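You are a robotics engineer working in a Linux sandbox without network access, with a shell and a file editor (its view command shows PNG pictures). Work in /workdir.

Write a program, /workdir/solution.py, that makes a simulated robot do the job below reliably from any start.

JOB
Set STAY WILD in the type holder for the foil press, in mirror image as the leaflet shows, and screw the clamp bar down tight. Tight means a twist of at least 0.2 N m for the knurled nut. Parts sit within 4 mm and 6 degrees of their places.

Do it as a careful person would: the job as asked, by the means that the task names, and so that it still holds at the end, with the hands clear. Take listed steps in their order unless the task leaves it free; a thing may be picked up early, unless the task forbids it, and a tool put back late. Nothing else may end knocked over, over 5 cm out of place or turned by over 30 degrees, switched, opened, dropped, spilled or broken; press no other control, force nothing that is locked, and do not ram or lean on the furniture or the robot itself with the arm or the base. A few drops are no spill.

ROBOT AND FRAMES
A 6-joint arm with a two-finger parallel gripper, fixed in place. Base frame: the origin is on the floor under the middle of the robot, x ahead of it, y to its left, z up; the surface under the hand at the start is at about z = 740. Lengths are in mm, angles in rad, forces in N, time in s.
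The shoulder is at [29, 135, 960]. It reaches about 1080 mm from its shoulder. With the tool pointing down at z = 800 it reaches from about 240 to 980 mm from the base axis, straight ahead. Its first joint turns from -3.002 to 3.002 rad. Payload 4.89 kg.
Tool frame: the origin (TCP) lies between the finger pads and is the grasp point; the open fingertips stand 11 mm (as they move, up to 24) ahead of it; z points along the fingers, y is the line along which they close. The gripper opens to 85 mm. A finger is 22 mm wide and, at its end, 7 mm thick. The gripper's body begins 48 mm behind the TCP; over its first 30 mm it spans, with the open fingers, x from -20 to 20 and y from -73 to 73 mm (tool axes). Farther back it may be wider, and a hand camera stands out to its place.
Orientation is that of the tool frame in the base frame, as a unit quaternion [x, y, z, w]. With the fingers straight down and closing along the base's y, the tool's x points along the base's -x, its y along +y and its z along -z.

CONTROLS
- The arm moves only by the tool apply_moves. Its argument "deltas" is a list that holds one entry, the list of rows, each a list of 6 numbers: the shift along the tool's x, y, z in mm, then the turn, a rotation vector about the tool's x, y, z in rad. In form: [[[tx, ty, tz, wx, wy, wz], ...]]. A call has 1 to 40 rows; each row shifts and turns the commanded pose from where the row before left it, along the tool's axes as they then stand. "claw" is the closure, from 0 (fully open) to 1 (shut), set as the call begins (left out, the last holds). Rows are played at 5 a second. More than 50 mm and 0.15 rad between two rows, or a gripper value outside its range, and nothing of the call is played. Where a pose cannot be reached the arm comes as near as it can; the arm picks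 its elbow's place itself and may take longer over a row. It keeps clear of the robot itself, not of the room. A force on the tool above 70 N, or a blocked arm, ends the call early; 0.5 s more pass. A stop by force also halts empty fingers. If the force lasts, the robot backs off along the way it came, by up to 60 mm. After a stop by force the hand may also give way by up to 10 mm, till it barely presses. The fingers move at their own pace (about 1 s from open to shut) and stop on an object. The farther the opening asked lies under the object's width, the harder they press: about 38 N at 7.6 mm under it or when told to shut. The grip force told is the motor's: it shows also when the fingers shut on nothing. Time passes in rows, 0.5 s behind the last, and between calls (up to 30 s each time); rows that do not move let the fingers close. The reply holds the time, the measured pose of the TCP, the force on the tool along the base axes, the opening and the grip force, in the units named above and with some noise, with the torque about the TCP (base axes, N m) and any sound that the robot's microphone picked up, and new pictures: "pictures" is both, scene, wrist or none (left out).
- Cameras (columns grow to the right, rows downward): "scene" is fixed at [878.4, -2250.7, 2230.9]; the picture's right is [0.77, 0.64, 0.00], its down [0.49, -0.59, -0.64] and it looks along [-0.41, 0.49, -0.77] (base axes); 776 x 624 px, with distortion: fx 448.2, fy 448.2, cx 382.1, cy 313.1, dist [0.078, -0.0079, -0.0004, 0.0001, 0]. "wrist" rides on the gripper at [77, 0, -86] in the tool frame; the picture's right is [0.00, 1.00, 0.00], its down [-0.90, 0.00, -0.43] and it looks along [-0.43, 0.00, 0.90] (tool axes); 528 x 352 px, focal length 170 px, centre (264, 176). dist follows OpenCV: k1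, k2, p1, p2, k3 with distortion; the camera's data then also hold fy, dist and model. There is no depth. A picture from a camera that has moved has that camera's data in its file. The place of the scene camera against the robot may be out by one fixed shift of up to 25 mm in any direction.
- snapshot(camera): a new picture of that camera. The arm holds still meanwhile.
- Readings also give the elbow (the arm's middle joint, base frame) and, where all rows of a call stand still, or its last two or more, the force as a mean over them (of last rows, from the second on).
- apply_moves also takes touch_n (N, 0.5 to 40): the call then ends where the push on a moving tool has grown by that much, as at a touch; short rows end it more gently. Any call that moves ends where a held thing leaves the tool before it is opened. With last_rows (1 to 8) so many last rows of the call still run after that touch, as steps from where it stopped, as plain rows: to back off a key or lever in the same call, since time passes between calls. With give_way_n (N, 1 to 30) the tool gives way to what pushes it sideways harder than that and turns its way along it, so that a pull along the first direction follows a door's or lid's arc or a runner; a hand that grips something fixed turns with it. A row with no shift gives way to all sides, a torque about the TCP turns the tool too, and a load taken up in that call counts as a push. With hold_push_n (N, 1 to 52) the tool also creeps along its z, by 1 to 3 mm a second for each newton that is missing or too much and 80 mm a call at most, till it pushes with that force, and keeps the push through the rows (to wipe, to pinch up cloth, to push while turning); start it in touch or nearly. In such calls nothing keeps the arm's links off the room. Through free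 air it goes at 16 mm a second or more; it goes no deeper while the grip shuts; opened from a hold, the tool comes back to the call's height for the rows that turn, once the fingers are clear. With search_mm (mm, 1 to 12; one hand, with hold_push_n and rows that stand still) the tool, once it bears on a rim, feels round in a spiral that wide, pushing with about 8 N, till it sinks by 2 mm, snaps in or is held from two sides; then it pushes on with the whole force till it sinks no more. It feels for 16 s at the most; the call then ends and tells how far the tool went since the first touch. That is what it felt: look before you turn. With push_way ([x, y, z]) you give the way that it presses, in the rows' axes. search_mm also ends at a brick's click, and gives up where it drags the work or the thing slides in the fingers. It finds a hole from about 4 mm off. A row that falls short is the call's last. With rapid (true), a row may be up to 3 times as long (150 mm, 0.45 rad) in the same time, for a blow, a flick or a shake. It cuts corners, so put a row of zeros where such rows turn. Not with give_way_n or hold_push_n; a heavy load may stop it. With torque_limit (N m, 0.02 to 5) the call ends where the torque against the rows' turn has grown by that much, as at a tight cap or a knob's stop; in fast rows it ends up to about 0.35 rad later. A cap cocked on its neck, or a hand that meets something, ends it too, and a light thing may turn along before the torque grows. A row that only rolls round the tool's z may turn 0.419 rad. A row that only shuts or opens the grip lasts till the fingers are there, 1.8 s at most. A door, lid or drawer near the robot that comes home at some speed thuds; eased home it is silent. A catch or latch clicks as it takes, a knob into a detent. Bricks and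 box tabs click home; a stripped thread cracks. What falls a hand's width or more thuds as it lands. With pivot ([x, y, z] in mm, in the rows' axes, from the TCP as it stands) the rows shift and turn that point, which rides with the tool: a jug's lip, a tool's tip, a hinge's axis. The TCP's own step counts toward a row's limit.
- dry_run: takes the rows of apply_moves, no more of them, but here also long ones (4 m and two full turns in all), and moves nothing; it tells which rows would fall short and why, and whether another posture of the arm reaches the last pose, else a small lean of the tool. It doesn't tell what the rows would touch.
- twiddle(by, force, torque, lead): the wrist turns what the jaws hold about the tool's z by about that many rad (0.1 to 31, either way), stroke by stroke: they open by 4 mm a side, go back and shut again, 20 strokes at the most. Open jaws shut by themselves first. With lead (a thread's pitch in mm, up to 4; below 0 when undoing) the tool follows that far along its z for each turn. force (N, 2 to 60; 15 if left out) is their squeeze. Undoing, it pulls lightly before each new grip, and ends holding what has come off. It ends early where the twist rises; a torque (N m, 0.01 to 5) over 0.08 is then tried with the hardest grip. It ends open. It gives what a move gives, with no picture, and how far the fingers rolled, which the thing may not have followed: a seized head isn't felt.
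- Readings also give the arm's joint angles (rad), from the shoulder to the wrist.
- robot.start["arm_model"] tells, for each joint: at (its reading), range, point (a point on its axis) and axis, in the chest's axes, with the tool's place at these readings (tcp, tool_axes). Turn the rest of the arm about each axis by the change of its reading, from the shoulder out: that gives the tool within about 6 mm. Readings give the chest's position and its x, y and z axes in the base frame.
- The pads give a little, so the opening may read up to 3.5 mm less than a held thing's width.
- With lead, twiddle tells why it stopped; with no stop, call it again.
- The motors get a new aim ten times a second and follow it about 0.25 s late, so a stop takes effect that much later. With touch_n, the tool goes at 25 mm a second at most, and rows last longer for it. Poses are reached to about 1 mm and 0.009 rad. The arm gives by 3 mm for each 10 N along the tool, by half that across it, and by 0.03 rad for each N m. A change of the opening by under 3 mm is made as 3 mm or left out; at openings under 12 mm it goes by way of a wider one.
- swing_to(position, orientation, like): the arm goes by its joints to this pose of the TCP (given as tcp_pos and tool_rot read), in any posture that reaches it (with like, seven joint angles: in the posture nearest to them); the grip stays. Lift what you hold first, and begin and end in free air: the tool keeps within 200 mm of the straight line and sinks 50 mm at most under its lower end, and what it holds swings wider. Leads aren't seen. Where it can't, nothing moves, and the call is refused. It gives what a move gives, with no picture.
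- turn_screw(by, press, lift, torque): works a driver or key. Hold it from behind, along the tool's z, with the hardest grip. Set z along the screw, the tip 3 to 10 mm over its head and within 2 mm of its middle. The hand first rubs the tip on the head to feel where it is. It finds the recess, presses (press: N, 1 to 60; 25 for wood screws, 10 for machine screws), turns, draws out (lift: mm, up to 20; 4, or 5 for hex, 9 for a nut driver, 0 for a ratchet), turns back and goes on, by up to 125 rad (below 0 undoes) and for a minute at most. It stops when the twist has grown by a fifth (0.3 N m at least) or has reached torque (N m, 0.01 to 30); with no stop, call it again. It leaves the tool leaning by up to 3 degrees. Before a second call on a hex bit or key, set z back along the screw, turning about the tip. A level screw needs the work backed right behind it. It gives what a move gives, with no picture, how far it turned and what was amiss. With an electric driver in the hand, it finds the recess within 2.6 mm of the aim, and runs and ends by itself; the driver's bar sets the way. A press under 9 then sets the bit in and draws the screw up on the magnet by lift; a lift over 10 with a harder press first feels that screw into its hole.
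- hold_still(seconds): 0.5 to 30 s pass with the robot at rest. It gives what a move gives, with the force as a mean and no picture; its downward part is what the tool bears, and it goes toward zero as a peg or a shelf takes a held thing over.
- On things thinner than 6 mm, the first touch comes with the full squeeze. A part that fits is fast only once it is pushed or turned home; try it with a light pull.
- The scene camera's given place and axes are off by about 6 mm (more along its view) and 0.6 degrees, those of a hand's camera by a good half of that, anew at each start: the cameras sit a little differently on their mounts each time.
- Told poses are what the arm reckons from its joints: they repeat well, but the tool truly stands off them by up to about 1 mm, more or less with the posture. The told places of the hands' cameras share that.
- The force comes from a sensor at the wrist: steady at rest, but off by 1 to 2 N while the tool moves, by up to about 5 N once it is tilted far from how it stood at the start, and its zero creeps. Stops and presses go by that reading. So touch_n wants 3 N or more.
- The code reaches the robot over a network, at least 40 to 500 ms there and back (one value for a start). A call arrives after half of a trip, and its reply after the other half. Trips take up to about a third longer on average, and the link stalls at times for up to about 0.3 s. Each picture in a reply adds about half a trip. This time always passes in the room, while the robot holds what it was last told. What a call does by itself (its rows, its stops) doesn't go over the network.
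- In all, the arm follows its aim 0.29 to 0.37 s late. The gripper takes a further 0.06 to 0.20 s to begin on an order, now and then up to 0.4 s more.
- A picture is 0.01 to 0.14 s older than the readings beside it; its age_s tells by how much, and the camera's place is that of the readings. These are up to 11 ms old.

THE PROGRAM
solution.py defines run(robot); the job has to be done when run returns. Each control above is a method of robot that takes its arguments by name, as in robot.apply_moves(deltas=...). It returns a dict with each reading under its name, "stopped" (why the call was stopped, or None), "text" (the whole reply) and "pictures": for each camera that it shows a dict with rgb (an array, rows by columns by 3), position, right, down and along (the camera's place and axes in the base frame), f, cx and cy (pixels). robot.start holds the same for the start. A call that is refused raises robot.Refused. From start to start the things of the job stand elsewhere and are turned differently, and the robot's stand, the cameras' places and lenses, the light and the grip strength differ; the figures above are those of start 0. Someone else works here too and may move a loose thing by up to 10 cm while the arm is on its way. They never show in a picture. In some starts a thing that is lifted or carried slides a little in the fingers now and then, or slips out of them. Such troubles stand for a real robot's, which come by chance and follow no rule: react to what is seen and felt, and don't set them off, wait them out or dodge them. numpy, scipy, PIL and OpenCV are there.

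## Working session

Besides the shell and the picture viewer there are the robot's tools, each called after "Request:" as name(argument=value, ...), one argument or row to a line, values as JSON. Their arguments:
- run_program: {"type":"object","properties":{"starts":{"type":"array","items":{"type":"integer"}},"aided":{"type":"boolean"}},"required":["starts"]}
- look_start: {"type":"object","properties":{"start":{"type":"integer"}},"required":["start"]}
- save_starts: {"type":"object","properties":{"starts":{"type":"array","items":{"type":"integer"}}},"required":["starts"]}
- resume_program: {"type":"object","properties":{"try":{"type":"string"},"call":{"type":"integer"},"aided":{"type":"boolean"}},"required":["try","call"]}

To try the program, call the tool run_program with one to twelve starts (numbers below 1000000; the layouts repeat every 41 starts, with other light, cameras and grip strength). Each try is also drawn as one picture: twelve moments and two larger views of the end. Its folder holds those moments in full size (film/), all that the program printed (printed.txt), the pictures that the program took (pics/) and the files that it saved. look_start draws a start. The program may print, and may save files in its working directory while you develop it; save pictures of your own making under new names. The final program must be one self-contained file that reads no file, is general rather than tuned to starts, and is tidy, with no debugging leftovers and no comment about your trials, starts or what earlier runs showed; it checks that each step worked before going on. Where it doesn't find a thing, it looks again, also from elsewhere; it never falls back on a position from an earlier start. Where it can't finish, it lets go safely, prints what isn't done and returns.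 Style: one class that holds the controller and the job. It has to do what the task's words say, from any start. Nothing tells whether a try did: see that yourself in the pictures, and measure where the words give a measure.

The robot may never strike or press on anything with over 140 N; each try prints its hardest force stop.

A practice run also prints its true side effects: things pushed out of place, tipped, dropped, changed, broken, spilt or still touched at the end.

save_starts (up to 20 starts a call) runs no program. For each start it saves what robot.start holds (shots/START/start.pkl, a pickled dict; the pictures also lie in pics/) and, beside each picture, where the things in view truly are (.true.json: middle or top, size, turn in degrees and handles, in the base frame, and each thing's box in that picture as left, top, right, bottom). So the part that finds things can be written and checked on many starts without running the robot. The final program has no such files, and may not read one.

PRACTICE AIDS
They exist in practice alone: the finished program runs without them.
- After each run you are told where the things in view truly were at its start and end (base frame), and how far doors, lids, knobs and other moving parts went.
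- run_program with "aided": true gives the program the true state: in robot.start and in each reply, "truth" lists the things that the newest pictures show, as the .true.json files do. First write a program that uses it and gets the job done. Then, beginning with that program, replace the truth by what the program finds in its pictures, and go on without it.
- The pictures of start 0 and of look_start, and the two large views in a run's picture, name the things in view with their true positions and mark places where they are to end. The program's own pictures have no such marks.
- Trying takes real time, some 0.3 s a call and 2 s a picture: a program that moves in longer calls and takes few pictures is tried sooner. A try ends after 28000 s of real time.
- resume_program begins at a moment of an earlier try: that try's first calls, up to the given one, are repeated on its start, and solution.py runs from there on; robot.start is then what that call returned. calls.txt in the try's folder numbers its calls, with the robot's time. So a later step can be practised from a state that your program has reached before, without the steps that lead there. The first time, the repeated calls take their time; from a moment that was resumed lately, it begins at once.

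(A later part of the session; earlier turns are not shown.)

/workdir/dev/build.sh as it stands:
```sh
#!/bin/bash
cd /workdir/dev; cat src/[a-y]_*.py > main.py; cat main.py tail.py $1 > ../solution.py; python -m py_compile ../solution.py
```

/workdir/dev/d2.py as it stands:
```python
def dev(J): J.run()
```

Request:
run_program(
  starts=[30,31,32,33,34,35,36,37,38,39,40],
)

```text
start 30: the program ran to its end; ended at 969 s after 262 calls; force stops 0; side effects: none; picture: runs/024_start30/film.png
truly, at the start (base frame, mm): type holder middle [477.0, 598.0, 761.0], turned 15.0 degrees; letter s type block middle [342.0, 948.0, 752.0], turned 107.0 degrees; letter t type block middle [714.0, 281.0, 760.0], turned -150.0 degrees; letter a type block middle [639.0, 410.0, 760.0], turned -64.0 degrees; letter y type block middle [198.0, 752.0, 760.0], turned 37.0 degrees; star type block middle [236.0, 717.0, 760.0], turned 132.0 degrees; letter w type block middle [168.0, 835.0, 760.0], turned 90.0 degrees; letter i type block middle [674.0, 350.0, 760.0], turned -57.0 degrees; letter l type block middle [404.0, 802.0, 760.0], turned -118.0 degrees; letter d type block middle [367.0, 693.0, 760.0], turned 109.0 degrees; clamp bar middle [797.0, 398.0, 760.0], turned -60.0 degrees; knurled nut middle [697.0, 446.0, 758.0], turned 135.0 degrees; knurled nut middle [761.0, 281.0, 758.0], turned 151.0 degrees; type board middle [300.0, 789.0, 744.0], turned -42.0 degrees
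truly, at the end (base frame, mm): type holder middle [477.0, 598.0, 761.0], turned 15.0 degrees; letter s type block middle [562.0, 616.0, 765.0], turned 15.0 degrees; letter t type block middle [543.0, 611.0, 765.0], turned 15.0 degrees; letter a type block middle [522.0, 605.0, 765.0], turned 15.0 degrees; letter y type block middle [500.0, 600.0, 765.0], turned 15.0 degrees; star type block middle [478.0, 594.0, 765.0], turned 15.0 degrees; letter w type block middle [451.0, 587.0, 765.0], turned 15.0 degrees; letter i type block middle [430.0, 581.0, 765.0], turned 15.0 degrees; letter l type block middle [416.0, 577.0, 765.0], turned 15.0 degrees; letter d type block middle [398.0, 572.0, 765.0], turned 15.0 degrees; clamp bar middle [473.0, 618.0, 766.0], turned 15.0 degrees; knurled nut middle [363.0, 588.0, 780.0], turned 175.0 degrees; knurled nut middle [581.0, 646.0, 780.0], turned 110.0 degrees; foil type leaflet middle [607.0, 853.0, 873.0], turned -37.0 degrees; type board middle [300.0, 789.0, 744.0], turned -42.0 degrees; clamp bar board middle [734.0, 362.0, 748.0], turned -60.0 degrees
L: the part slipped out of the fingers
The line is set and the clamp bar is screwed down.

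start 31: the program ran to its end; ended at 1004 s after 271 calls; force stops 0; side effects: none; picture: runs/024_start31/film.png
truly, at the start (base frame, mm): type holder middle [618.0, 536.0, 761.0], turned -151.0 degrees; letter s type block middle [534.0, 809.0, 752.0], turned -146.0 degrees; letter t type block middle [802.0, 311.0, 760.0], turned 144.0 degrees; letter a type block middle [768.0, 385.0, 760.0], turned -97.0 degrees; letter y type block middle [323.0, 851.0, 760.0], turned 1.0 degrees; star type block middle [326.0, 704.0, 760.0], turned 68.0 degrees; letter w type block middle [466.0, 627.0, 757.0], turned 92.0 degrees; letter i type block middle [853.0, 241.0, 760.0], turned -75.0 degrees; letter l type block middle [589.0, 753.0, 752.0], turned 106.0 degrees; letter d type block middle [391.0, 663.0, 760.0], turned -34.0 degrees; clamp bar middle [896.0, 410.0, 760.0], turned -51.0 degrees; knurled nut middle [810.0, 412.0, 758.0], turned -51.0 degrees; knurled nut middle [914.0, 309.0, 758.0], turned 162.0 degrees
truly, at the end (base frame, mm): type holder middle [618.0, 536.0, 761.0], turned -151.0 degrees; letter s type block middle [540.0, 498.0, 765.0], turned -151.0 degrees; letter t type block middle [557.0, 508.0, 765.0], turned -151.0 degrees; letter a type block middle [576.0, 518.0, 765.0], turned -151.0 degrees; letter y type block middle [596.0, 529.0, 765.0], turned -151.0 degrees; star type block middle [617.0, 540.0, 765.0], turned -151.0 degrees; letter w type block middle [641.0, 553.0, 765.0], turned -151.0 degrees; letter i type block middle [659.0, 564.0, 765.0], turned -151.0 degrees; letter l type block middle [673.0, 571.0, 765.0], turned -151.0 degrees; letter d type block middle [691.0, 581.0, 765.0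], turned -151.0 degrees; clamp bar middle [628.0, 519.0, 766.0], turned 29.0 degrees; knurled nut middle [530.0, 464.0, 780.0], turned -26.0 degrees; knurled nut middle [727.0, 574.0, 780.0], turned -164.0 degrees; foil type leaflet middle [807.0, 737.0, 873.0], turned -45.0 degrees; clamp bar board middle [840.0, 365.0, 748.0], turned -51.0 degrees; type board middle [381.0, 747.0, 744.0], turned -40.0 degrees
The line is set and the clamp bar is screwed down.

start 32: the program ran to its end; ended at 1174 s after 331 calls; force stops 0; side effects: none; picture: runs/024_start32/film.png
truly, at the start (base frame, mm): type holder middle [550.0, 575.0, 761.0], turned -18.0 degrees; letter s type block middle [452.0, 861.0, 760.0], turned -172.0 degrees; letter t type block middle [860.0, 282.0, 760.0], turned 84.0 degrees; letter a type block middle [714.0, 372.0, 760.0], turned 108.0 degrees; letter y type block middle [378.0, 795.0, 760.0], turned -102.0 degrees; star type block middle [304.0, 737.0, 759.0], turned -16.0 degrees; letter w type block middle [473.0, 738.0, 760.0], turned 168.0 degrees; letter i type block middle [745.0, 349.0, 760.0], turned -42.0 degrees; letter l type block middle [370.0, 960.0, 758.0], turned 171.0 degrees; letter d type block middle [226.0, 833.0, 758.0], turned -90.0 degrees; clamp bar middle [851.0, 427.0, 760.0], turned -45.0 degrees; knurled nut middle [766.0, 419.0, 758.0], turned -45.0 degrees; knurled nut middle [723.0, 439.0, 758.0], turned 70.0 degrees; clamp bar board middle [800.0, 376.0, 748.0], turned -45.0 degrees
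truly, at the end (base frame, mm): type holder middle [550.0, 575.0, 761.0], turned -18.0 degrees; letter s type block middle [631.0, 543.0, 765.0], turned -18.0 degrees; letter t type block middle [613.0, 550.0, 765.0], turned -18.0 degrees; letter a type block middle [593.0, 557.0, 765.0], turned -18.0 degrees; letter y type block middle [571.0, 564.0, 765.0], turned -18.0 degrees; star type block middle [549.0, 571.0, 765.0], turned -18.0 degrees; letter w type block middle [523.0, 579.0, 765.0], turned -18.0 degrees; letter i type block middle [502.0, 586.0, 765.0], turned -18.0 degrees; letter l type block middle [488.0, 590.0, 765.0], turned -18.0 degrees; letter d type block middle [469.0, 597.0, 765.0], turned -19.0 degrees; clamp bar middle [557.0, 593.0, 766.0], turned -18.0 degrees; knurled nut middle [449.0, 629.0, 780.0], turned 3.0 degrees; knurled nut middle [664.0, 559.0, 780.0], turned 91.0 degrees; foil type leaflet middle [758.0, 779.0, 873.0], turned -44.0 degrees; type board middle [383.0, 805.0, 744.0], turned -42.0 degrees; clamp bar board middle [800.0, 376.0, 748.0], turned -45.0 degrees
The line is set and the clamp bar is screwed down.

start 33: the program ran to its end; ended at 984 s after 255 calls; force stops 0; side effects: none; picture: runs/024_start33/film.png
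truly, at the start (base frame, mm): type holder middle [494.0, 431.0, 761.0], turned 89.0 degrees; letter s type block middle [370.0, 686.0, 760.0], turned -119.0 degrees; letter t type block middle [731.0, 151.0, 760.0], turned -135.0 degrees; letter a type block middle [625.0, 257.0, 760.0], turned -49.0 degrees; letter y type block middle [275.0, 532.0, 757.0], turned 177.0 degrees; star type block middle [225.0, 604.0, 760.0], turned 59.0 degrees; letter w type block middle [425.0, 600.0, 760.0], turned 44.0 degrees; letter i type block middle [643.0, 214.0, 760.0], turned 164.0 degrees; letter l type block middle [435.0, 685.0, 757.0], turned -9.0 degrees; letter d type block middle [315.0, 599.0, 760.0], turned -169.0 degrees; clamp bar middle [781.0, 286.0, 760.0], turned -45.0 degrees; knurled nut middle [679.0, 175.0, 758.0], turned 178.0 degrees; knurled nut middle [808.0, 165.0, 758.0], turned -45.0 degrees; clamp bar board middle [730.0, 235.0, 748.0], turned -45.0 degrees; foil type leaflet middle [691.0, 620.0, 873.0], turned -43.0 degrees
truly, at the end (base frame, mm): type holder middle [494.0, 431.0, 761.0], turned 89.0 degrees; letter s type block middle [500.0, 518.0, 765.0], turned 89.0 degrees; letter t type block middle [500.0, 498.0, 765.0], turned 89.0 degrees; letter a type block middle [499.0, 477.0, 765.0], turned 89.0 degrees; letter y type block middle [499.0, 454.0, 765.0], turned 89.0 degrees; star type block middle [497.0, 431.0, 765.0], turned 89.0 degrees; letter w type block middle [497.0, 403.0, 765.0], turned 89.0 degrees; letter i type block middle [496.0, 382.0, 765.0], turned 89.0 degrees; letter l type block middle [496.0, 366.0, 765.0], turned 89.0 degrees; letter d type block middle [496.0, 346.0, 765.0], turned 89.0 degrees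; clamp bar middle [474.0, 432.0, 766.0], turned 89.0 degrees; knurled nut middle [476.0, 544.0, 780.0], turned -116.0 degrees; knurled nut middle [471.0, 318.0, 780.0], turned -36.0 degrees; foil type leaflet middle [691.0, 620.0, 873.0], turned -43.0 degrees; type board middle [303.0, 655.0, 744.0], turned -42.0 degrees; clamp bar board middle [730.0, 235.0, 748.0], turned -45.0 degrees
The line is set and the clamp bar is screwed down.

start 34: the program ran to its end; ended at 920 s after 249 calls; force stops 0; side effects: none; picture: runs/024_start34/film.png
truly, at the start (base frame, mm): type holder middle [523.0, 496.0, 761.0], turned -1.0 degrees; letter s type block middle [333.0, 862.0, 752.0], turned -126.0 degrees; letter t type block middle [782.0, 216.0, 760.0], turned -31.0 degrees; letter a type block middle [646.0, 322.0, 760.0], turned 150.0 degrees; letter y type block middle [303.0, 670.0, 760.0], turned -78.0 degrees; star type block middle [244.0, 632.0, 756.0], turned -105.0 degrees; letter w type block middle [289.0, 781.0, 760.0], turned 104.0 degrees; letter i type block middle [687.0, 286.0, 760.0], turned -39.0 degrees; letter l type block middle [419.0, 820.0, 752.0], turned -87.0 degrees; letter d type block middle [220.0, 840.0, 757.0], turned -85.0 degrees; clamp bar middle [789.0, 369.0, 760.0], turned -42.0 degrees; knurled nut middle [692.0, 395.0, 758.0], turned 23.0 degrees; knurled nut middle [823.0, 250.0, 758.0], turned -42.0 degrees
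truly, at the end (base frame, mm): type holder middle [523.0, 496.0, 761.0], turned -1.0 degrees; letter s type block middle [610.0, 490.0, 765.0], turned -1.0 degrees; letter t type block middle [590.0, 491.0, 765.0], turned -1.0 degrees; letter a type block middle [569.0, 492.0, 765.0], turned -1.0 degrees; letter y type block middle [546.0, 491.0, 765.0], turned -1.0 degrees; star type block middle [523.0, 492.0, 765.0], turned -1.0 degrees; letter w type block middle [495.0, 493.0, 765.0], turned -1.0 degrees; letter i type block middle [474.0, 494.0, 765.0], turned -1.0 degrees; letter l type block middle [459.0, 493.0, 765.0], turned -1.0 degrees; letter d type block middle [438.0, 494.0, 765.0], turned -1.0 degrees; clamp bar middle [524.0, 516.0, 766.0], turned -1.0 degrees; knurled nut middle [410.0, 518.0, 780.0], turned 67.0 degrees; knurled nut middle [636.0, 514.0, 780.0], turned -2.0 degrees; foil type leaflet middle [717.0, 681.0, 873.0], turned -39.0 degrees; clamp bar board middle [741.0, 315.0, 748.0], turned -42.0 degrees; type board middle [306.0, 730.0, 744.0], turned -45.0 degrees
The line is set and the clamp bar is screwed down.

start 35: the program ran to its end; ended at 1185 s after 344 calls; force stops 0; side effects: none; picture: runs/024_start35/film.png
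truly, at the start (base frame, mm): type holder middle [508.0, 419.0, 761.0], turned 164.0 degrees; letter s type block middle [365.0, 660.0, 760.0], turned 175.0 degrees; letter t type block middle [712.0, 175.0, 760.0], turned 164.0 degrees; letter a type block middle [667.0, 207.0, 760.0], turned -70.0 degrees; letter y type block middle [186.0, 624.0, 760.0], turned 97.0 degrees; star type block middle [252.0, 573.0, 760.0], turned -38.0 degrees; letter w type block middle [413.0, 598.0, 760.0], turned -106.0 degrees; letter i type block middle [752.0, 122.0, 760.0], turned -1.0 degrees; letter l type block middle [477.0, 631.0, 752.0], turned -9.0 degrees; letter d type block middle [230.0, 739.0, 760.0], turned -117.0 degrees; clamp bar middle [785.0, 293.0, 760.0], turned -43.0 degrees; knurled nut middle [709.0, 297.0, 758.0], turned 20.0 degrees; knurled nut middle [775.0, 163.0, 758.0], turned 124.0 degrees; clamp bar board middle [736.0, 240.0, 748.0], turned -43.0 degrees
truly, at the end (base frame, mm): type holder middle [508.0, 419.0, 761.0], turned 164.0 degrees; letter s type block middle [426.0, 447.0, 765.0], turned 164.0 degrees; letter t type block middle [445.0, 441.0, 765.0], turned 164.0 degrees; letter a type block middle [466.0, 436.0, 765.0], turned 164.0 degrees; letter y type block middle [487.0, 429.0, 765.0], turned 164.0 degrees; star type block middle [510.0, 423.0, 765.0], turned 164.0 degrees; letter w type block middle [536.0, 415.0, 765.0], turned 164.0 degrees; letter i type block middle [557.0, 409.0, 765.0], turned 164.0 degrees; letter l type block middle [571.0, 404.0, 765.0], turned 164.0 degrees; letter d type block middle [590.0, 400.0, 765.0], turned 164.0 degrees; clamp bar middle [503.0, 399.0, 766.0], turned -16.0 degrees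; knurled nut middle [611.0, 368.0, 780.0], turned 54.0 degrees; knurled nut middle [394.0, 431.0, 780.0], turned 159.0 degrees; foil type leaflet middle [686.0, 636.0, 873.0], turned -40.0 degrees; clamp bar board middle [736.0, 241.0, 748.0], turned -43.0 degrees; type board middle [300.0, 646.0, 744.0], turned -39.0 degrees
bar: the bar does not go onto the studs
bar: the bar does not go onto the studs
The line is set and the clamp bar is screwed down.

start 36: the program ran to its end; ended at 1079 s after 250 calls; force stops 0; side effects: none; picture: runs/024_start36/film.png
truly, at the start (base frame, mm): type holder middle [499.0, 443.0, 761.0], turned -94.0 degrees; letter s type block middle [330.0, 838.0, 756.0], turned 159.0 degrees; letter t type block middle [753.0, 135.0, 760.0], turned -62.0 degrees; letter a type block middle [627.0, 273.0, 760.0], turned -47.0 degrees; letter y type block middle [153.0, 655.0, 752.0], turned 82.0 degrees; star type block middle [272.0, 663.0, 760.0], turned 100.0 degrees; letter w type block middle [413.0, 570.0, 756.0], turned -47.0 degrees; letter i type block middle [658.0, 243.0, 760.0], turned -38.0 degrees; letter l type block middle [430.0, 637.0, 760.0], turned -79.0 degrees; letter d type block middle [230.0, 598.0, 756.0], turned 161.0 degrees; clamp bar middle [781.0, 307.0, 760.0], turned -43.0 degrees; knurled nut middle [705.0, 309.0, 758.0], turned 57.0 degrees; knurled nut middle [814.0, 188.0, 758.0], turned -43.0 degrees
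truly, at the end (base frame, mm): type holder middle [499.0, 443.0, 761.0], turned -94.0 degrees; letter t type block middle [489.0, 377.0, 765.0], turned -94.0 degrees; letter a type block middle [491.0, 398.0, 765.0], turned -94.0 degrees; letter y type block middle [493.0, 420.0, 765.0], turned -94.0 degrees; star type block middle [494.0, 444.0, 765.0], turned -94.0 degrees; letter w type block middle [496.0, 471.0, 765.0], turned -94.0 degrees; letter i type block middle [498.0, 493.0, 765.0], turned -94.0 degrees; letter l type block middle [499.0, 508.0, 765.0], turned -94.0 degrees; letter d type block middle [501.0, 528.0, 765.0], turned -94.0 degrees; clamp bar middle [519.0, 443.0, 766.0], turned 86.0 degrees; knurled nut middle [527.0, 555.0, 780.0], turned -9.0 degrees; foil type leaflet middle [694.0, 621.0, 873.0], turned -44.0 degrees; type board middle [313.0, 675.0, 744.0], turned -50.0 degrees; clamp bar board middle [732.0, 254.0, 748.0], turned -43.0 degrees
W: the part is not where it was
The line is set and the clamp bar is screwed down.

start 37: the program ran to its end; ended at 1596 s after 396 calls; force stops 0; side effects: none; picture: runs/024_start37/film.png
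truly, at the start (base frame, mm): type holder middle [388.0, 527.0, 761.0], turned 66.0 degrees; letter s type block middle [326.0, 817.0, 749.0], turned -81.0 degrees; letter t type block middle [657.0, 214.0, 760.0], turned -142.0 degrees; letter a type block middle [565.0, 333.0, 760.0], turned -56.0 degrees; letter y type block middle [243.0, 604.0, 760.0], turned 86.0 degrees; star type block middle [85.0, 757.0, 760.0], turned -27.0 degrees; letter w type block middle [186.0, 759.0, 760.0], turned 6.0 degrees; letter i type block middle [608.0, 278.0, 760.0], turned -49.0 degrees; letter l type block middle [281.0, 752.0, 760.0], turned 117.0 degrees; letter d type block middle [219.0, 649.0, 760.0], turned 141.0 degrees; clamp bar middle [723.0, 341.0, 760.0], turned -52.0 degrees; knurled nut middle [602.0, 370.0, 758.0], turned 150.0 degrees; knurled nut middle [704.0, 187.0, 758.0], turned -19.0 degrees; clamp bar board middle [666.0, 297.0, 748.0], turned -52.0 degrees
truly, at the end (base frame, mm): type holder middle [388.0, 527.0, 761.0], turned 66.0 degrees; letter s type block middle [427.0, 604.0, 765.0], turned 66.0 degrees; letter t type block middle [419.0, 587.0, 765.0], turned 66.0 degrees; letter a type block middle [411.0, 567.0, 765.0], turned 66.0 degrees; letter y type block middle [401.0, 546.0, 765.0], turned 66.0 degrees; star type block middle [391.0, 525.0, 765.0], turned 66.0 degrees; letter w type block middle [381.0, 500.0, 765.0], turned 66.0 degrees; letter i type block middle [372.0, 480.0, 765.0], turned 66.0 degrees; letter l type block middle [365.0, 467.0, 765.0], turned 66.0 degrees; letter d type block middle [357.0, 448.0, 765.0], turned 66.0 degrees; clamp bar middle [370.0, 535.0, 766.0], turned 66.0 degrees; knurled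 nut middle [416.0, 638.0, 780.0], turned 89.0 degrees; knurled nut middle [323.0, 432.0, 780.0], turned 45.0 degrees; foil type leaflet middle [637.0, 676.0, 873.0], turned -50.0 degrees; type board middle [228.0, 736.0, 744.0], turned -39.0 degrees; clamp bar board middle [666.0, 297.0, 748.0], turned -52.0 degrees
T: the part slipped out of the fingers
A: the part slipped out of the fingers
I: the part slipped out of the fingers
D: the part slipped out of the fingers
The line is set and the clamp bar is screwed down.

start 38: the program ran to its end; ended at 1034 s after 270 calls; force stops 0; side effects: none; picture: runs/024_start38/film.png
truly, at the start (base frame, mm): type holder middle [447.0, 592.0, 761.0], turned 180.0 degrees; letter s type block middle [332.0, 775.0, 760.0], turned 175.0 degrees; letter a type block middle [554.0, 399.0, 760.0], turned -49.0 degrees; letter y type block middle [198.0, 696.0, 760.0], turned 136.0 degrees; star type block middle [140.0, 875.0, 760.0], turned 22.0 degrees; letter w type block middle [61.0, 823.0, 757.0], turned -68.0 degrees; letter l type block middle [266.0, 943.0, 748.0], turned 48.0 degrees; letter d type block middle [203.0, 800.0, 760.0], turned 129.0 degrees; clamp bar middle [710.0, 427.0, 760.0], turned -45.0 degrees; type board middle [235.0, 800.0, 744.0], turned -45.0 degrees
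truly, at the end (base frame, mm): type holder middle [447.0, 592.0, 761.0], turned 179.0 degrees; letter s type block middle [361.0, 597.0, 765.0], turned 179.0 degrees; letter t type block middle [380.0, 596.0, 765.0], turned 179.0 degrees; letter a type block middle [402.0, 596.0, 765.0], turned 179.0 degrees; letter y type block middle [424.0, 596.0, 765.0], turned 179.0 degrees; star type block middle [448.0, 596.0, 765.0], turned 179.0 degrees; letter w type block middle [475.0, 597.0, 765.0], turned 179.0 degrees; letter i type block middle [497.0, 596.0, 765.0], turned 179.0 degrees; letter l type block middle [512.0, 596.0, 765.0], turned 179.0 degrees; letter d type block middle [532.0, 595.0, 765.0], turned 179.0 degrees; clamp bar middle [448.0, 572.0, 766.0], turned 0.0 degrees; knurled nut middle [560.0, 571.0, 780.0], turned 175.0 degrees; knurled nut middle [334.0, 573.0, 780.0], turned 110.0 degrees; foil type leaflet middle [655.0, 736.0, 873.0], turned -44.0 degrees; clamp bar board middle [659.0, 376.0, 748.0], turned -45.0 degrees; type board middle [235.0, 801.0, 744.0], turned -45.0 degrees
The line is set and the clamp bar is screwed down.

start 39: the program ran to its end; ended at 1284 s after 336 calls; force stops 0; side effects: none; picture: runs/024_start39/film.png
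truly, at the start (base frame, mm): type holder middle [560.0, 690.0, 761.0], turned -39.0 degrees; letter s type block middle [425.0, 852.0, 760.0], turned -32.0 degrees; letter t type block middle [702.0, 383.0, 760.0], turned -14.0 degrees; letter a type block middle [636.0, 453.0, 760.0], turned -168.0 degrees; letter y type block middle [144.0, 890.0, 760.0], turned -50.0 degrees; star type block middle [328.0, 868.0, 760.0], turned 4.0 degrees; letter w type block middle [333.0, 748.0, 760.0], turned -179.0 degrees; letter i type block middle [663.0, 409.0, 760.0], turned -37.0 degrees; letter l type block middle [424.0, 950.0, 752.0], turned 109.0 degrees; letter d type block middle [411.0, 785.0, 757.0], turned 38.0 degrees; clamp bar middle [762.0, 496.0, 760.0], turned -40.0 degrees; knurled nut middle [780.0, 337.0, 758.0], turned 37.0 degrees; knurled nut middle [800.0, 378.0, 758.0], turned -40.0 degrees
truly, at the end (base frame, mm): type holder middle [559.0, 690.0, 761.0], turned -39.0 degrees; letter s type block middle [624.0, 632.0, 765.0], turned -39.0 degrees; letter t type block middle [609.0, 645.0, 765.0], turned -39.0 degrees; letter a type block middle [592.0, 658.0, 765.0], turned -39.0 degrees; letter y type block middle [575.0, 672.0, 765.0], turned -39.0 degrees; star type block middle [556.0, 687.0, 765.0], turned -39.0 degrees; letter w type block middle [535.0, 704.0, 765.0], turned -39.0 degrees; letter i type block middle [518.0, 718.0, 765.0], turned -39.0 degrees; letter l type block middle [506.0, 727.0, 765.0], turned -39.0 degrees; letter d type block middle [490.0, 740.0, 765.0], turned -39.0 degrees; clamp bar middle [571.0, 705.0, 766.0], turned 142.0 degrees; knurled nut middle [483.0, 776.0, 780.0], turned 91.0 degrees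; knurled nut middle [660.0, 635.0, 780.0], turned -18.0 degrees; clamp bar board middle [716.0, 441.0, 748.0], turned -40.0 degrees; foil type leaflet middle [715.0, 821.0, 873.0], turned -34.0 degrees; type board middle [297.0, 869.0, 744.0], turned -43.0 degrees
T: the holder is not where it was
T: the holder is not where it was
T: the part slipped out of the fingers
W: the part slipped out of the fingers
The line is set and the clamp bar is screwed down.

start 40: the program ran to its end; ended at 2320 s after 561 calls; force stops 0; side effects: none; picture: runs/024_start40/film.png
truly, at the start (base frame, mm): type holder middle [637.0, 617.0, 761.0], turned 66.0 degrees; letter s type block middle [495.0, 908.0, 756.0], turned -169.0 degrees; letter t type block middle [842.0, 298.0, 760.0], turned -25.0 degrees; letter a type block middle [772.0, 434.0, 760.0], turned 132.0 degrees; letter y type block middle [373.0, 874.0, 760.0], turned 174.0 degrees; star type block middle [445.0, 750.0, 760.0], turned -57.0 degrees; letter w type block middle [309.0, 773.0, 757.0], turned 86.0 degrees; letter i type block middle [811.0, 342.0, 760.0], turned -150.0 degrees; letter l type block middle [506.0, 814.0, 760.0], turned -98.0 degrees; letter d type block middle [406.0, 721.0, 760.0], turned -149.0 degrees; clamp bar middle [885.0, 452.0, 760.0], turned -46.0 degrees; knurled nut middle [783.0, 490.0, 758.0], turned 43.0 degrees; knurled nut middle [907.0, 316.0, 758.0], turned -11.0 degrees
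truly, at the end (base frame, mm): type holder middle [637.0, 617.0, 761.0], turned 66.0 degrees; letter s type block middle [676.0, 695.0, 765.0], turned 66.0 degrees; letter t type block middle [668.0, 677.0, 765.0], turned 66.0 degrees; letter a type block middle [659.0, 657.0, 765.0], turned 66.0 degrees; letter y type block middle [650.0, 637.0, 765.0], turned 66.0 degrees; star type block middle [641.0, 615.0, 765.0], turned 66.0 degrees; letter w type block middle [630.0, 590.0, 765.0], turned 66.0 degrees; letter i type block middle [621.0, 570.0, 765.0], turned 66.0 degrees; letter l type block middle [615.0, 557.0, 765.0], turned 66.0 degrees; letter d type block middle [606.0, 538.0, 765.0], turned 66.0 degrees; clamp bar middle [619.0, 626.0, 766.0], turned 66.0 degrees; knurled nut middle [783.0, 490.0, 758.0], turned 43.0 degrees; knurled nut middle [907.0, 316.0, 758.0], turned -11.0 degrees; clamp bar board middle [833.0, 402.0, 748.0], turned -46.0 degrees; foil type leaflet middle [807.0, 807.0, 873.0], turned -45.0 degrees
S: the part slipped out of the fingers
L: the part slipped out of the fingers
bar: the bar does not go onto the studs
first nut: there is no room to take the part
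first nut: there is no room to take the part
first nut: there is no room to take the part
first nut: there is no room to take the part
first nut: there is no room to take the part
first nut: there is no room to take the part
first nut: there is no room to take the part
first nut: there is no room to take the part
first nut: there is no room to take the part
first nut: there is no room to take the part
first nut: there is no room to take the part
first nut: there is no room to take the part
first nut: there is no room to take the part
first nut: there is no room to take the part
first nut: there is no room to take the part
first nut: there is no room to take the part
Stopped: first nut could not be put in its place. Not done: first nut, second nut.
```

```bash
cd /workdir; cp solution.py dev/solution_024.py; cp -r dev/src dev/src024; for s in 36 40; do ls runs/024_start$s/pics | grep -c png; ls runs/024_start$s/pics | tail -3; done; python - <<'EOF'
import glob,cv2,numpy as np
a=sorted(glob.glob('/workdir/runs/024_start36/pics/*wrist.png'))[-3:]
b=sorted(glob.glob('/workdir/runs/024_start40/pics/*wrist.png'))
print(a,len(b),b[-3:])
ims=[cv2.imread(p) for p in a+b[-3:]]
cv2.imwrite('/workdir/dev/m.png',np.vstack([np.hstack(ims[:3]),np.hstack(ims[3:])]))
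EOF
cat dev/tail.py | head -60; cat dev/off.py
```

```text
131
296_wrist.png
297_wrist.json
297_wrist.png
411
624_wrist.png
626_wrist.json
626_wrist.png
['/workdir/runs/024_start36/pics/275_wrist.png', '/workdir/runs/024_start36/pics/296_wrist.png', '/workdir/runs/024_start36/pics/297_wrist.png'] 410 ['/workdir/runs/024_start40/pics/623_wrist.png', '/workdir/runs/024_start40/pics/624_wrist.png', '/workdir/runs/024_start40/pics/626_wrist.png']


# ---- development logger
import pickle, time, traceback
class Recorder:
    def __init__(s, robot):
        s.J = None; s.S = {}; s._r = robot; s.Refused = robot.Refused; s.log = []; s.start = s._keep('start', {}, robot.start)
    def _keep(s, name, args, reply):
        J = s.J; P = lambda p: (p.name, p.pose.copy()) if p is not None else None
        if J is not None and J.holder: s.S[len(s.log) - 1] = dict(mount=J.mount.copy(), white=J.white.copy(), holder=P(J.holder), furniture=[P(p) for p in J.furniture], parts=[P(p) for p in J.parts if p.name], done=list(J.done), held=P(J.held), width=getattr(J.held, 'width', None))
        l = {k: v for k, v in reply.items()}; l['call'] = name; l['args'] = args
        if l.get('pictures'): l['pictures'] = {k: v for k, v in l['pictures'].items() if k == 'wrist'}
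        s.log.append(l); return {k: v for k, v in reply.items() if k != 'truth'}
    def __getattr__(s, name):
        return lambda **a: s._keep(name, a, getattr(s._r, name)(**a))
def run(robot):
    np.set_printoptions(precision=2, suppress=True, linewidth=220, legacy='1.25')
    rec = Recorder(robot); out = open('out.txt', 'w')
    def note(self, *w):
        print('%4d %6.1f' % (len(rec.log) - 1, rec.log[-1]['t']), *[round(float(x), 2) if isinstance(x, (float, np.floating)) else x for x in w], file=out, flush=True)
    TypeSetter.note = note
    J = TypeSetter(rec); rec.J = J; t0 = time.process_time()
    try: dev(J)
    except Exception: traceback.print_exc(file=out); print('CRASH', traceback.format_exc()[-300:])
    finally:
        J.note('cpu', time.process_time() - t0); pickle.dump(rec.log, open('log.pkl', 'wb')); pickle.dump(rec.S, open('state.pkl', 'wb'))
import sys,glob,pickle,time,numpy as np,cv2
from types import SimpleNamespace
src=''.join(open(f).read() for f in sorted(glob.glob('/workdir/dev/src/[a-y]_*.py')))
import os
_f=f'/tmp/main_{os.getpid()}.py'; open(_f,'w').write(src); exec(compile(src,_f,'exec'))
np.set_printoptions(precision=2,suppress=True,linewidth=200)
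def logs(run): return pickle.load(open(glob.glob(f'/workdir/runs/{run}/log.pkl')[0],'rb'))
def make(L):
    J=TypeSetter(SimpleNamespace(start=L[0])); J.note=lambda *a:print('  ',*a); return J
def pic(J,l): J.read(l); return J.picture()
def truth(L):
    T={}
    for l in L:
        for t in l.get('truth') or []: T.setdefault(t['name']+(str(t['centre'][:2]) if 'nut' in t['name'] else ''),t)
    return T
def yaw(T): return np.degrees(np.arctan2(T[1,0],T[0,0]))
def setup(s,run='012'):
    """J with holder, furniture; survey results; close pictures with their log entries"""
    import os
    L=logs(f'{run}_start{s}'); J=make(L); f=f'/workdir/dev/cache_{run}_{s}.pkl'
    k=int(open(glob.glob(f'/workdir/runs/{run}_start{s}/out.txt')[0]).read().split()[0])
    PL=[(i,l) for i,l in enumerate(L) if l.get('pictures') and i>0]
    cal=[l for i,l in PL if i<=k][-7:]; rest=[l for i,l in PL if i>k]
    if os.path.exists(f):
        d=pickle.load(open(f,'rb')); J.mount,J.white=J.told_mount@d["m"],d["w"]; J.holder=make_part(HOLDER,d['h'],'holder')
        J.furniture=[make_part({'table':TABLE_TOP,'board':BOARD,'tote':TOTE,'leaflet':LEAFLET}[n],p,n) for n,p in d['f']]
    else:
        note=J.note; J.note=lambda *a:None
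        P=[pic(J,l) for l in cal]; rail,_=J.match_rail([P[0]],J.bearing(np.array(truth(L)['type holder']['centre'])))
        J.holder=J.fit_holder(rail,P,True)
        b,bar,n,_=J.digest([pic(J,l) for l in rest[:13]]); J.note=note
        d=dict(m=inverse(J.told_mount)@J.mount,w=J.white,h=J.holder.pose,f=[(p.name,p.pose) for p in J.furniture],b=b,bar=bar,n=n); pickle.dump(d,open(f,'wb'))
    close=[]
    for l in rest[13:]:
        p=pic(J,l); p.log=l; close.append(p)
    return J,L,d,close,rest[:13]
def good_views(J,point,pictures,count=3):
    good=[]
    for p in reversed(pictures):
        if J.shows(p,point) and all(length(unit(J.camera(p)[:3,3]-point)-unit(J.camera(o)[:3,3]-point))>0.3 for o in good): good.append(p)
    return good[:count+1]
def crop(J,p,point,im=None,R=36,Z=3):
    im=p.rgb if im is None else im
    c=project(J.lens,carry(inverse(J.camera(p)),point[None]))[0]
    M=np.array([[Z,0,Z*(R-c[0])],[0,Z,Z*(R-c[1])]],float)
    return cv2.warpAffine(im,M,(2*R*Z,2*R*Z),flags=cv2.INTER_CUBIC),M
def sheet(ims,n,name='m.png'):
    ims=[np.clip(i if i.ndim==3 else np.dstack([i]*3),0,255).astype(np.uint8) for i in ims]
    ims+= [np.zeros_like(ims[0])]*(-len(ims)%n)
    cv2.imwrite('/workdir/dev/'+name,np.vstack([np.hstack(ims[i:i+n]) for i in range(0,len(ims),n)])[...,::-1])
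STARTS=(1,2,3,4,5,6,9,10,11,15,18,23)
def state(run,k,L=None):
    L=L or logs(run); S=pickle.load(open(f'/workdir/runs/{run}/state.pkl','rb')); d=S[max(i for i in S if i<=k)]; J=make(L)
    J.mount,J.white,J.done=d['mount'],d['white'],d['done']; J.holder=make_part(HOLDER,d['holder'][1],'holder')
    J.furniture=[make_part({'table':TABLE_TOP,'board':BOARD,'tote':TOTE,'leaflet':LEAFLET}[n],p,n) for n,p in d['furniture']]
    J.parts=[make_part(shape_of(n),p,n) for n,p in d['parts']]
    if d['held']: J.held=make_part(shape_of(d['held'][0]),d['held'][1],d['held'][0]); J.held.width=d['width']
    J.read(L[k]); return J,L
def surveys(run):
    """the picture lists of all surveys in a run, with the call at their end"""
    L=logs(run); ks=[int(l.split()[0]) for l in open(f'/workdir/runs/{run}/out.txt') if ' leaflet ' in l]; out=[]
    for k in ks:
        J,_=state(run,k+1,L); idx=[i for i in range(k+1) if L[i].get('pictures')][-13:]
        out.append((k,J,[pic(J,L[i]) for i in idx]))
    return L,out
```

View /workdir/dev/m.png

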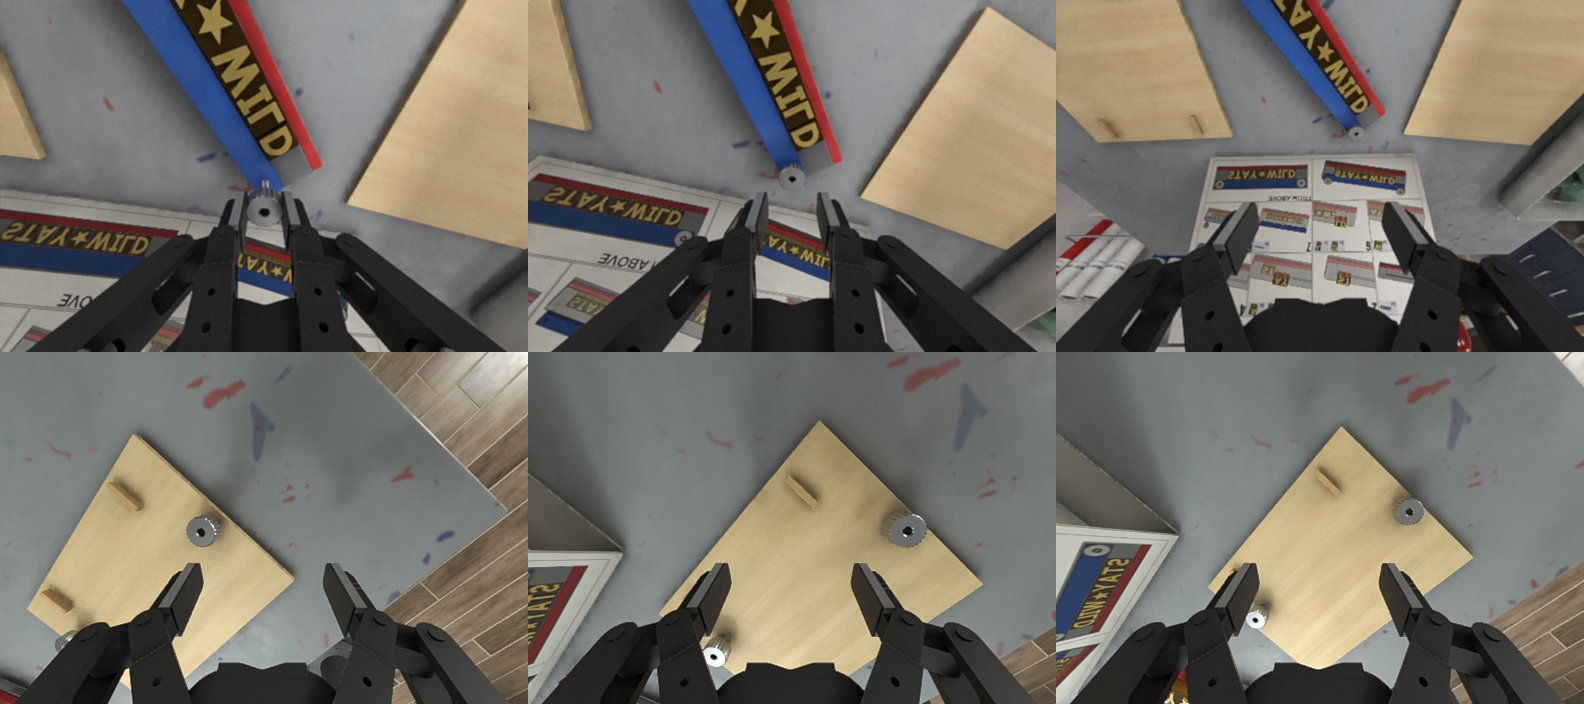

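```bash
cd /workdir/dev; ./build.sh d2.py; cd ..; python - <<'EOF'
import glob,cv2,numpy as np
a=sorted(glob.glob('/workdir/runs/024_start36/pics/*wrist.png'))[-8:-3]
print(a)
ims=[cv2.imread(p) for p in a[-3:]]
cv2.imwrite('/workdir/dev/m.png',np.hstack(ims))
EOF
```

```text
['/workdir/runs/024_start36/pics/246_wrist.png', '/workdir/runs/024_start36/pics/268_wrist.png', '/workdir/runs/024_start36/pics/269_wrist.png', '/workdir/runs/024_start36/pics/270_wrist.png', '/workdir/runs/024_start36/pics/271_wrist.png']
```

View /workdir/dev/m.png

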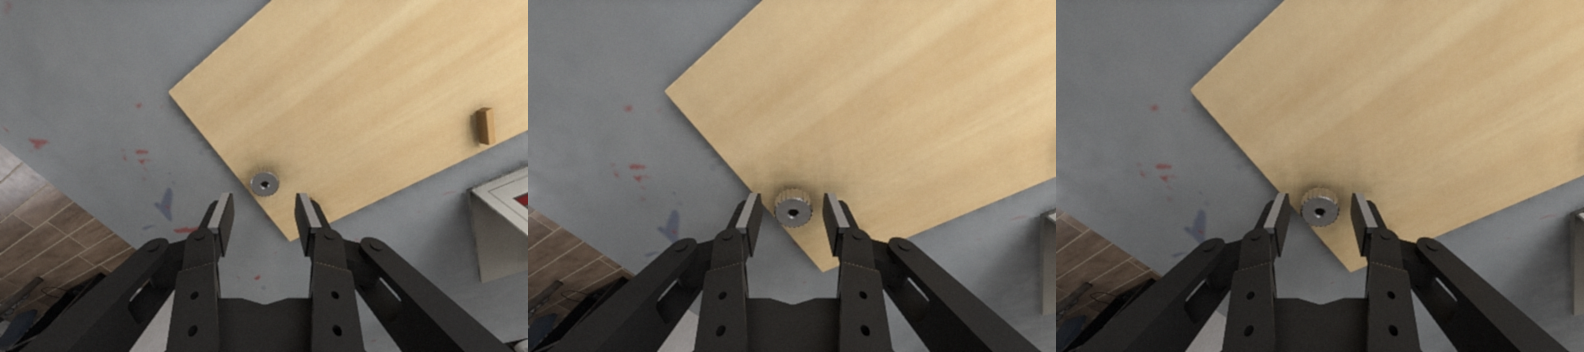

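Request:
run_program(
  starts=[40,35,39],
  aided=true,
)

```text
start 40: the program ran to its end; ended at 2266 s after 526 calls; force stops 0; side effects: none; picture: runs/025_start40/film.png
truly, at the start (base frame, mm): type holder middle [637.0, 617.0, 761.0], turned 66.0 degrees; letter s type block middle [495.0, 908.0, 756.0], turned -169.0 degrees; letter t type block middle [842.0, 298.0, 760.0], turned -25.0 degrees; letter a type block middle [772.0, 434.0, 760.0], turned 132.0 degrees; letter y type block middle [373.0, 874.0, 760.0], turned 174.0 degrees; star type block middle [445.0, 750.0, 760.0], turned -57.0 degrees; letter w type block middle [309.0, 773.0, 757.0], turned 86.0 degrees; letter i type block middle [811.0, 342.0, 760.0], turned -150.0 degrees; letter l type block middle [506.0, 814.0, 760.0], turned -98.0 degrees; letter d type block middle [406.0, 721.0, 760.0], turned -149.0 degrees; clamp bar middle [885.0, 452.0, 760.0], turned -46.0 degrees; knurled nut middle [783.0, 490.0, 758.0], turned 43.0 degrees; knurled nut middle [907.0, 316.0, 758.0], turned -11.0 degrees
truly, at the end (base frame, mm): type holder middle [637.0, 617.0, 761.0], turned 66.0 degrees; letter s type block middle [676.0, 695.0, 765.0], turned 66.0 degrees; letter t type block middle [669.0, 677.0, 765.0], turned 66.0 degrees; letter a type block middle [659.0, 657.0, 765.0], turned 66.0 degrees; letter y type block middle [650.0, 637.0, 765.0], turned 66.0 degrees; star type block middle [641.0, 615.0, 765.0], turned 66.0 degrees; letter w type block middle [629.0, 590.0, 765.0], turned 66.0 degrees; letter i type block middle [620.0, 571.0, 765.0], turned 66.0 degrees; letter l type block middle [614.0, 557.0, 765.0], turned 66.0 degrees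; letter d type block middle [606.0, 540.0, 765.0], turned 65.0 degrees; clamp bar middle [619.0, 625.0, 766.0], turned 66.0 degrees; knurled nut middle [783.0, 490.0, 758.0], turned 43.0 degrees; knurled nut middle [907.0, 316.0, 758.0], turned -11.0 degrees; clamp bar board middle [833.0, 402.0, 748.0], turned -46.0 degrees
S: the part slipped out of the fingers
L: the part is not where it was
bar: the part slipped out of the fingers
first nut: there is no room to take the part
first nut: there is no room to take the part
first nut: there is no room to take the part
first nut: there is no room to take the part
first nut: there is no room to take the part
first nut: there is no room to take the part
first nut: there is no room to take the part
first nut: there is no room to take the part
first nut: there is no room to take the part
first nut: there is no room to take the part
first nut: there is no room to take the part
first nut: there is no room to take the part
first nut: there is no room to take the part
first nut: there is no room to take the part
first nut: there is no room to take the part
first nut: there is no room to take the part
Stopped: first nut could not be put in its place. Not done: first nut, second nut.

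start 35: the program ran to its end; ended at 961 s after 228 calls; force stops 0; side effects: none; picture: runs/025_start35/film.png
truly, at the start (base frame, mm): type holder middle [508.0, 419.0, 761.0], turned 164.0 degrees; letter s type block middle [365.0, 660.0, 760.0], turned 175.0 degrees; letter t type block middle [712.0, 175.0, 760.0], turned 164.0 degrees; letter a type block middle [667.0, 207.0, 760.0], turned -70.0 degrees; letter y type block middle [186.0, 624.0, 760.0], turned 97.0 degrees; star type block middle [252.0, 573.0, 760.0], turned -38.0 degrees; letter w type block middle [413.0, 598.0, 760.0], turned -106.0 degrees; letter i type block middle [752.0, 122.0, 760.0], turned -1.0 degrees; letter l type block middle [477.0, 631.0, 752.0], turned -9.0 degrees; letter d type block middle [230.0, 739.0, 760.0], turned -117.0 degrees; clamp bar middle [785.0, 293.0, 760.0], turned -43.0 degrees; knurled nut middle [709.0, 297.0, 758.0], turned 20.0 degrees; knurled nut middle [775.0, 163.0, 758.0], turned 124.0 degrees; clamp bar board middle [736.0, 240.0, 748.0], turned -43.0 degrees
truly, at the end (base frame, mm): type holder middle [508.0, 418.0, 761.0], turned 164.0 degrees; letter s type block middle [426.0, 447.0, 765.0], turned 164.0 degrees; letter t type block middle [445.0, 441.0, 765.0], turned 164.0 degrees; letter a type block middle [465.0, 435.0, 765.0], turned 164.0 degrees; letter y type block middle [487.0, 428.0, 765.0], turned 164.0 degrees; star type block middle [509.0, 422.0, 765.0], turned 164.0 degrees; letter w type block middle [536.0, 414.0, 765.0], turned 164.0 degrees; letter i type block middle [557.0, 409.0, 765.0], turned 164.0 degrees; letter l type block middle [571.0, 404.0, 765.0], turned 164.0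 degrees; letter d type block middle [590.0, 399.0, 765.0], turned 164.0 degrees; clamp bar middle [502.0, 399.0, 766.0], turned -16.0 degrees; knurled nut middle [611.0, 368.0, 780.0], turned 38.0 degrees; knurled nut middle [394.0, 431.0, 780.0], turned 148.0 degrees; foil type leaflet middle [686.0, 636.0, 873.0], turned -40.0 degrees; clamp bar board middle [736.0, 241.0, 748.0], turned -43.0 degrees; type board middle [300.0, 646.0, 744.0], turned -39.0 degrees
The line is set and the clamp bar is screwed down.

start 39: the program ran to its end; ended at 1085 s after 276 calls; force stops 0; side effects: none; picture: runs/025_start39/film.png
truly, at the start (base frame, mm): type holder middle [560.0, 690.0, 761.0], turned -39.0 degrees; letter s type block middle [425.0, 852.0, 760.0], turned -32.0 degrees; letter t type block middle [702.0, 383.0, 760.0], turned -14.0 degrees; letter a type block middle [636.0, 453.0, 760.0], turned -168.0 degrees; letter y type block middle [144.0, 890.0, 760.0], turned -50.0 degrees; star type block middle [328.0, 868.0, 760.0], turned 4.0 degrees; letter w type block middle [333.0, 748.0, 760.0], turned -179.0 degrees; letter i type block middle [663.0, 409.0, 760.0], turned -37.0 degrees; letter l type block middle [424.0, 950.0, 752.0], turned 109.0 degrees; letter d type block middle [411.0, 785.0, 757.0], turned 38.0 degrees; clamp bar middle [762.0, 496.0, 760.0], turned -40.0 degrees; knurled nut middle [780.0, 337.0, 758.0], turned 37.0 degrees; knurled nut middle [800.0, 378.0, 758.0], turned -40.0 degrees
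truly, at the end (base frame, mm): type holder middle [559.0, 690.0, 761.0], turned -39.0 degrees; letter s type block middle [624.0, 632.0, 765.0], turned -39.0 degrees; letter t type block middle [610.0, 645.0, 765.0], turned -39.0 degrees; letter a type block middle [593.0, 659.0, 765.0], turned -39.0 degrees; letter y type block middle [575.0, 672.0, 765.0], turned -39.0 degrees; star type block middle [557.0, 687.0, 765.0], turned -39.0 degrees; letter w type block middle [535.0, 704.0, 765.0], turned -39.0 degrees; letter i type block middle [518.0, 717.0, 765.0], turned -39.0 degrees; letter l type block middle [507.0, 727.0, 765.0], turned -39.0 degrees; letter d type block middle [491.0, 741.0, 765.0], turned -39.0 degrees; clamp bar middle [572.0, 706.0, 766.0], turned 141.0 degrees; knurled nut middle [484.0, 776.0, 780.0], turned 99.0 degrees; knurled nut middle [660.0, 635.0, 780.0], turned -31.0 degrees; clamp bar board middle [716.0, 441.0, 748.0], turned -40.0 degrees; foil type leaflet middle [715.0, 821.0, 873.0], turned -34.0 degrees; type board middle [297.0, 869.0, 744.0], turned -43.0 degrees
The line is set and the clamp bar is screwed down.
```

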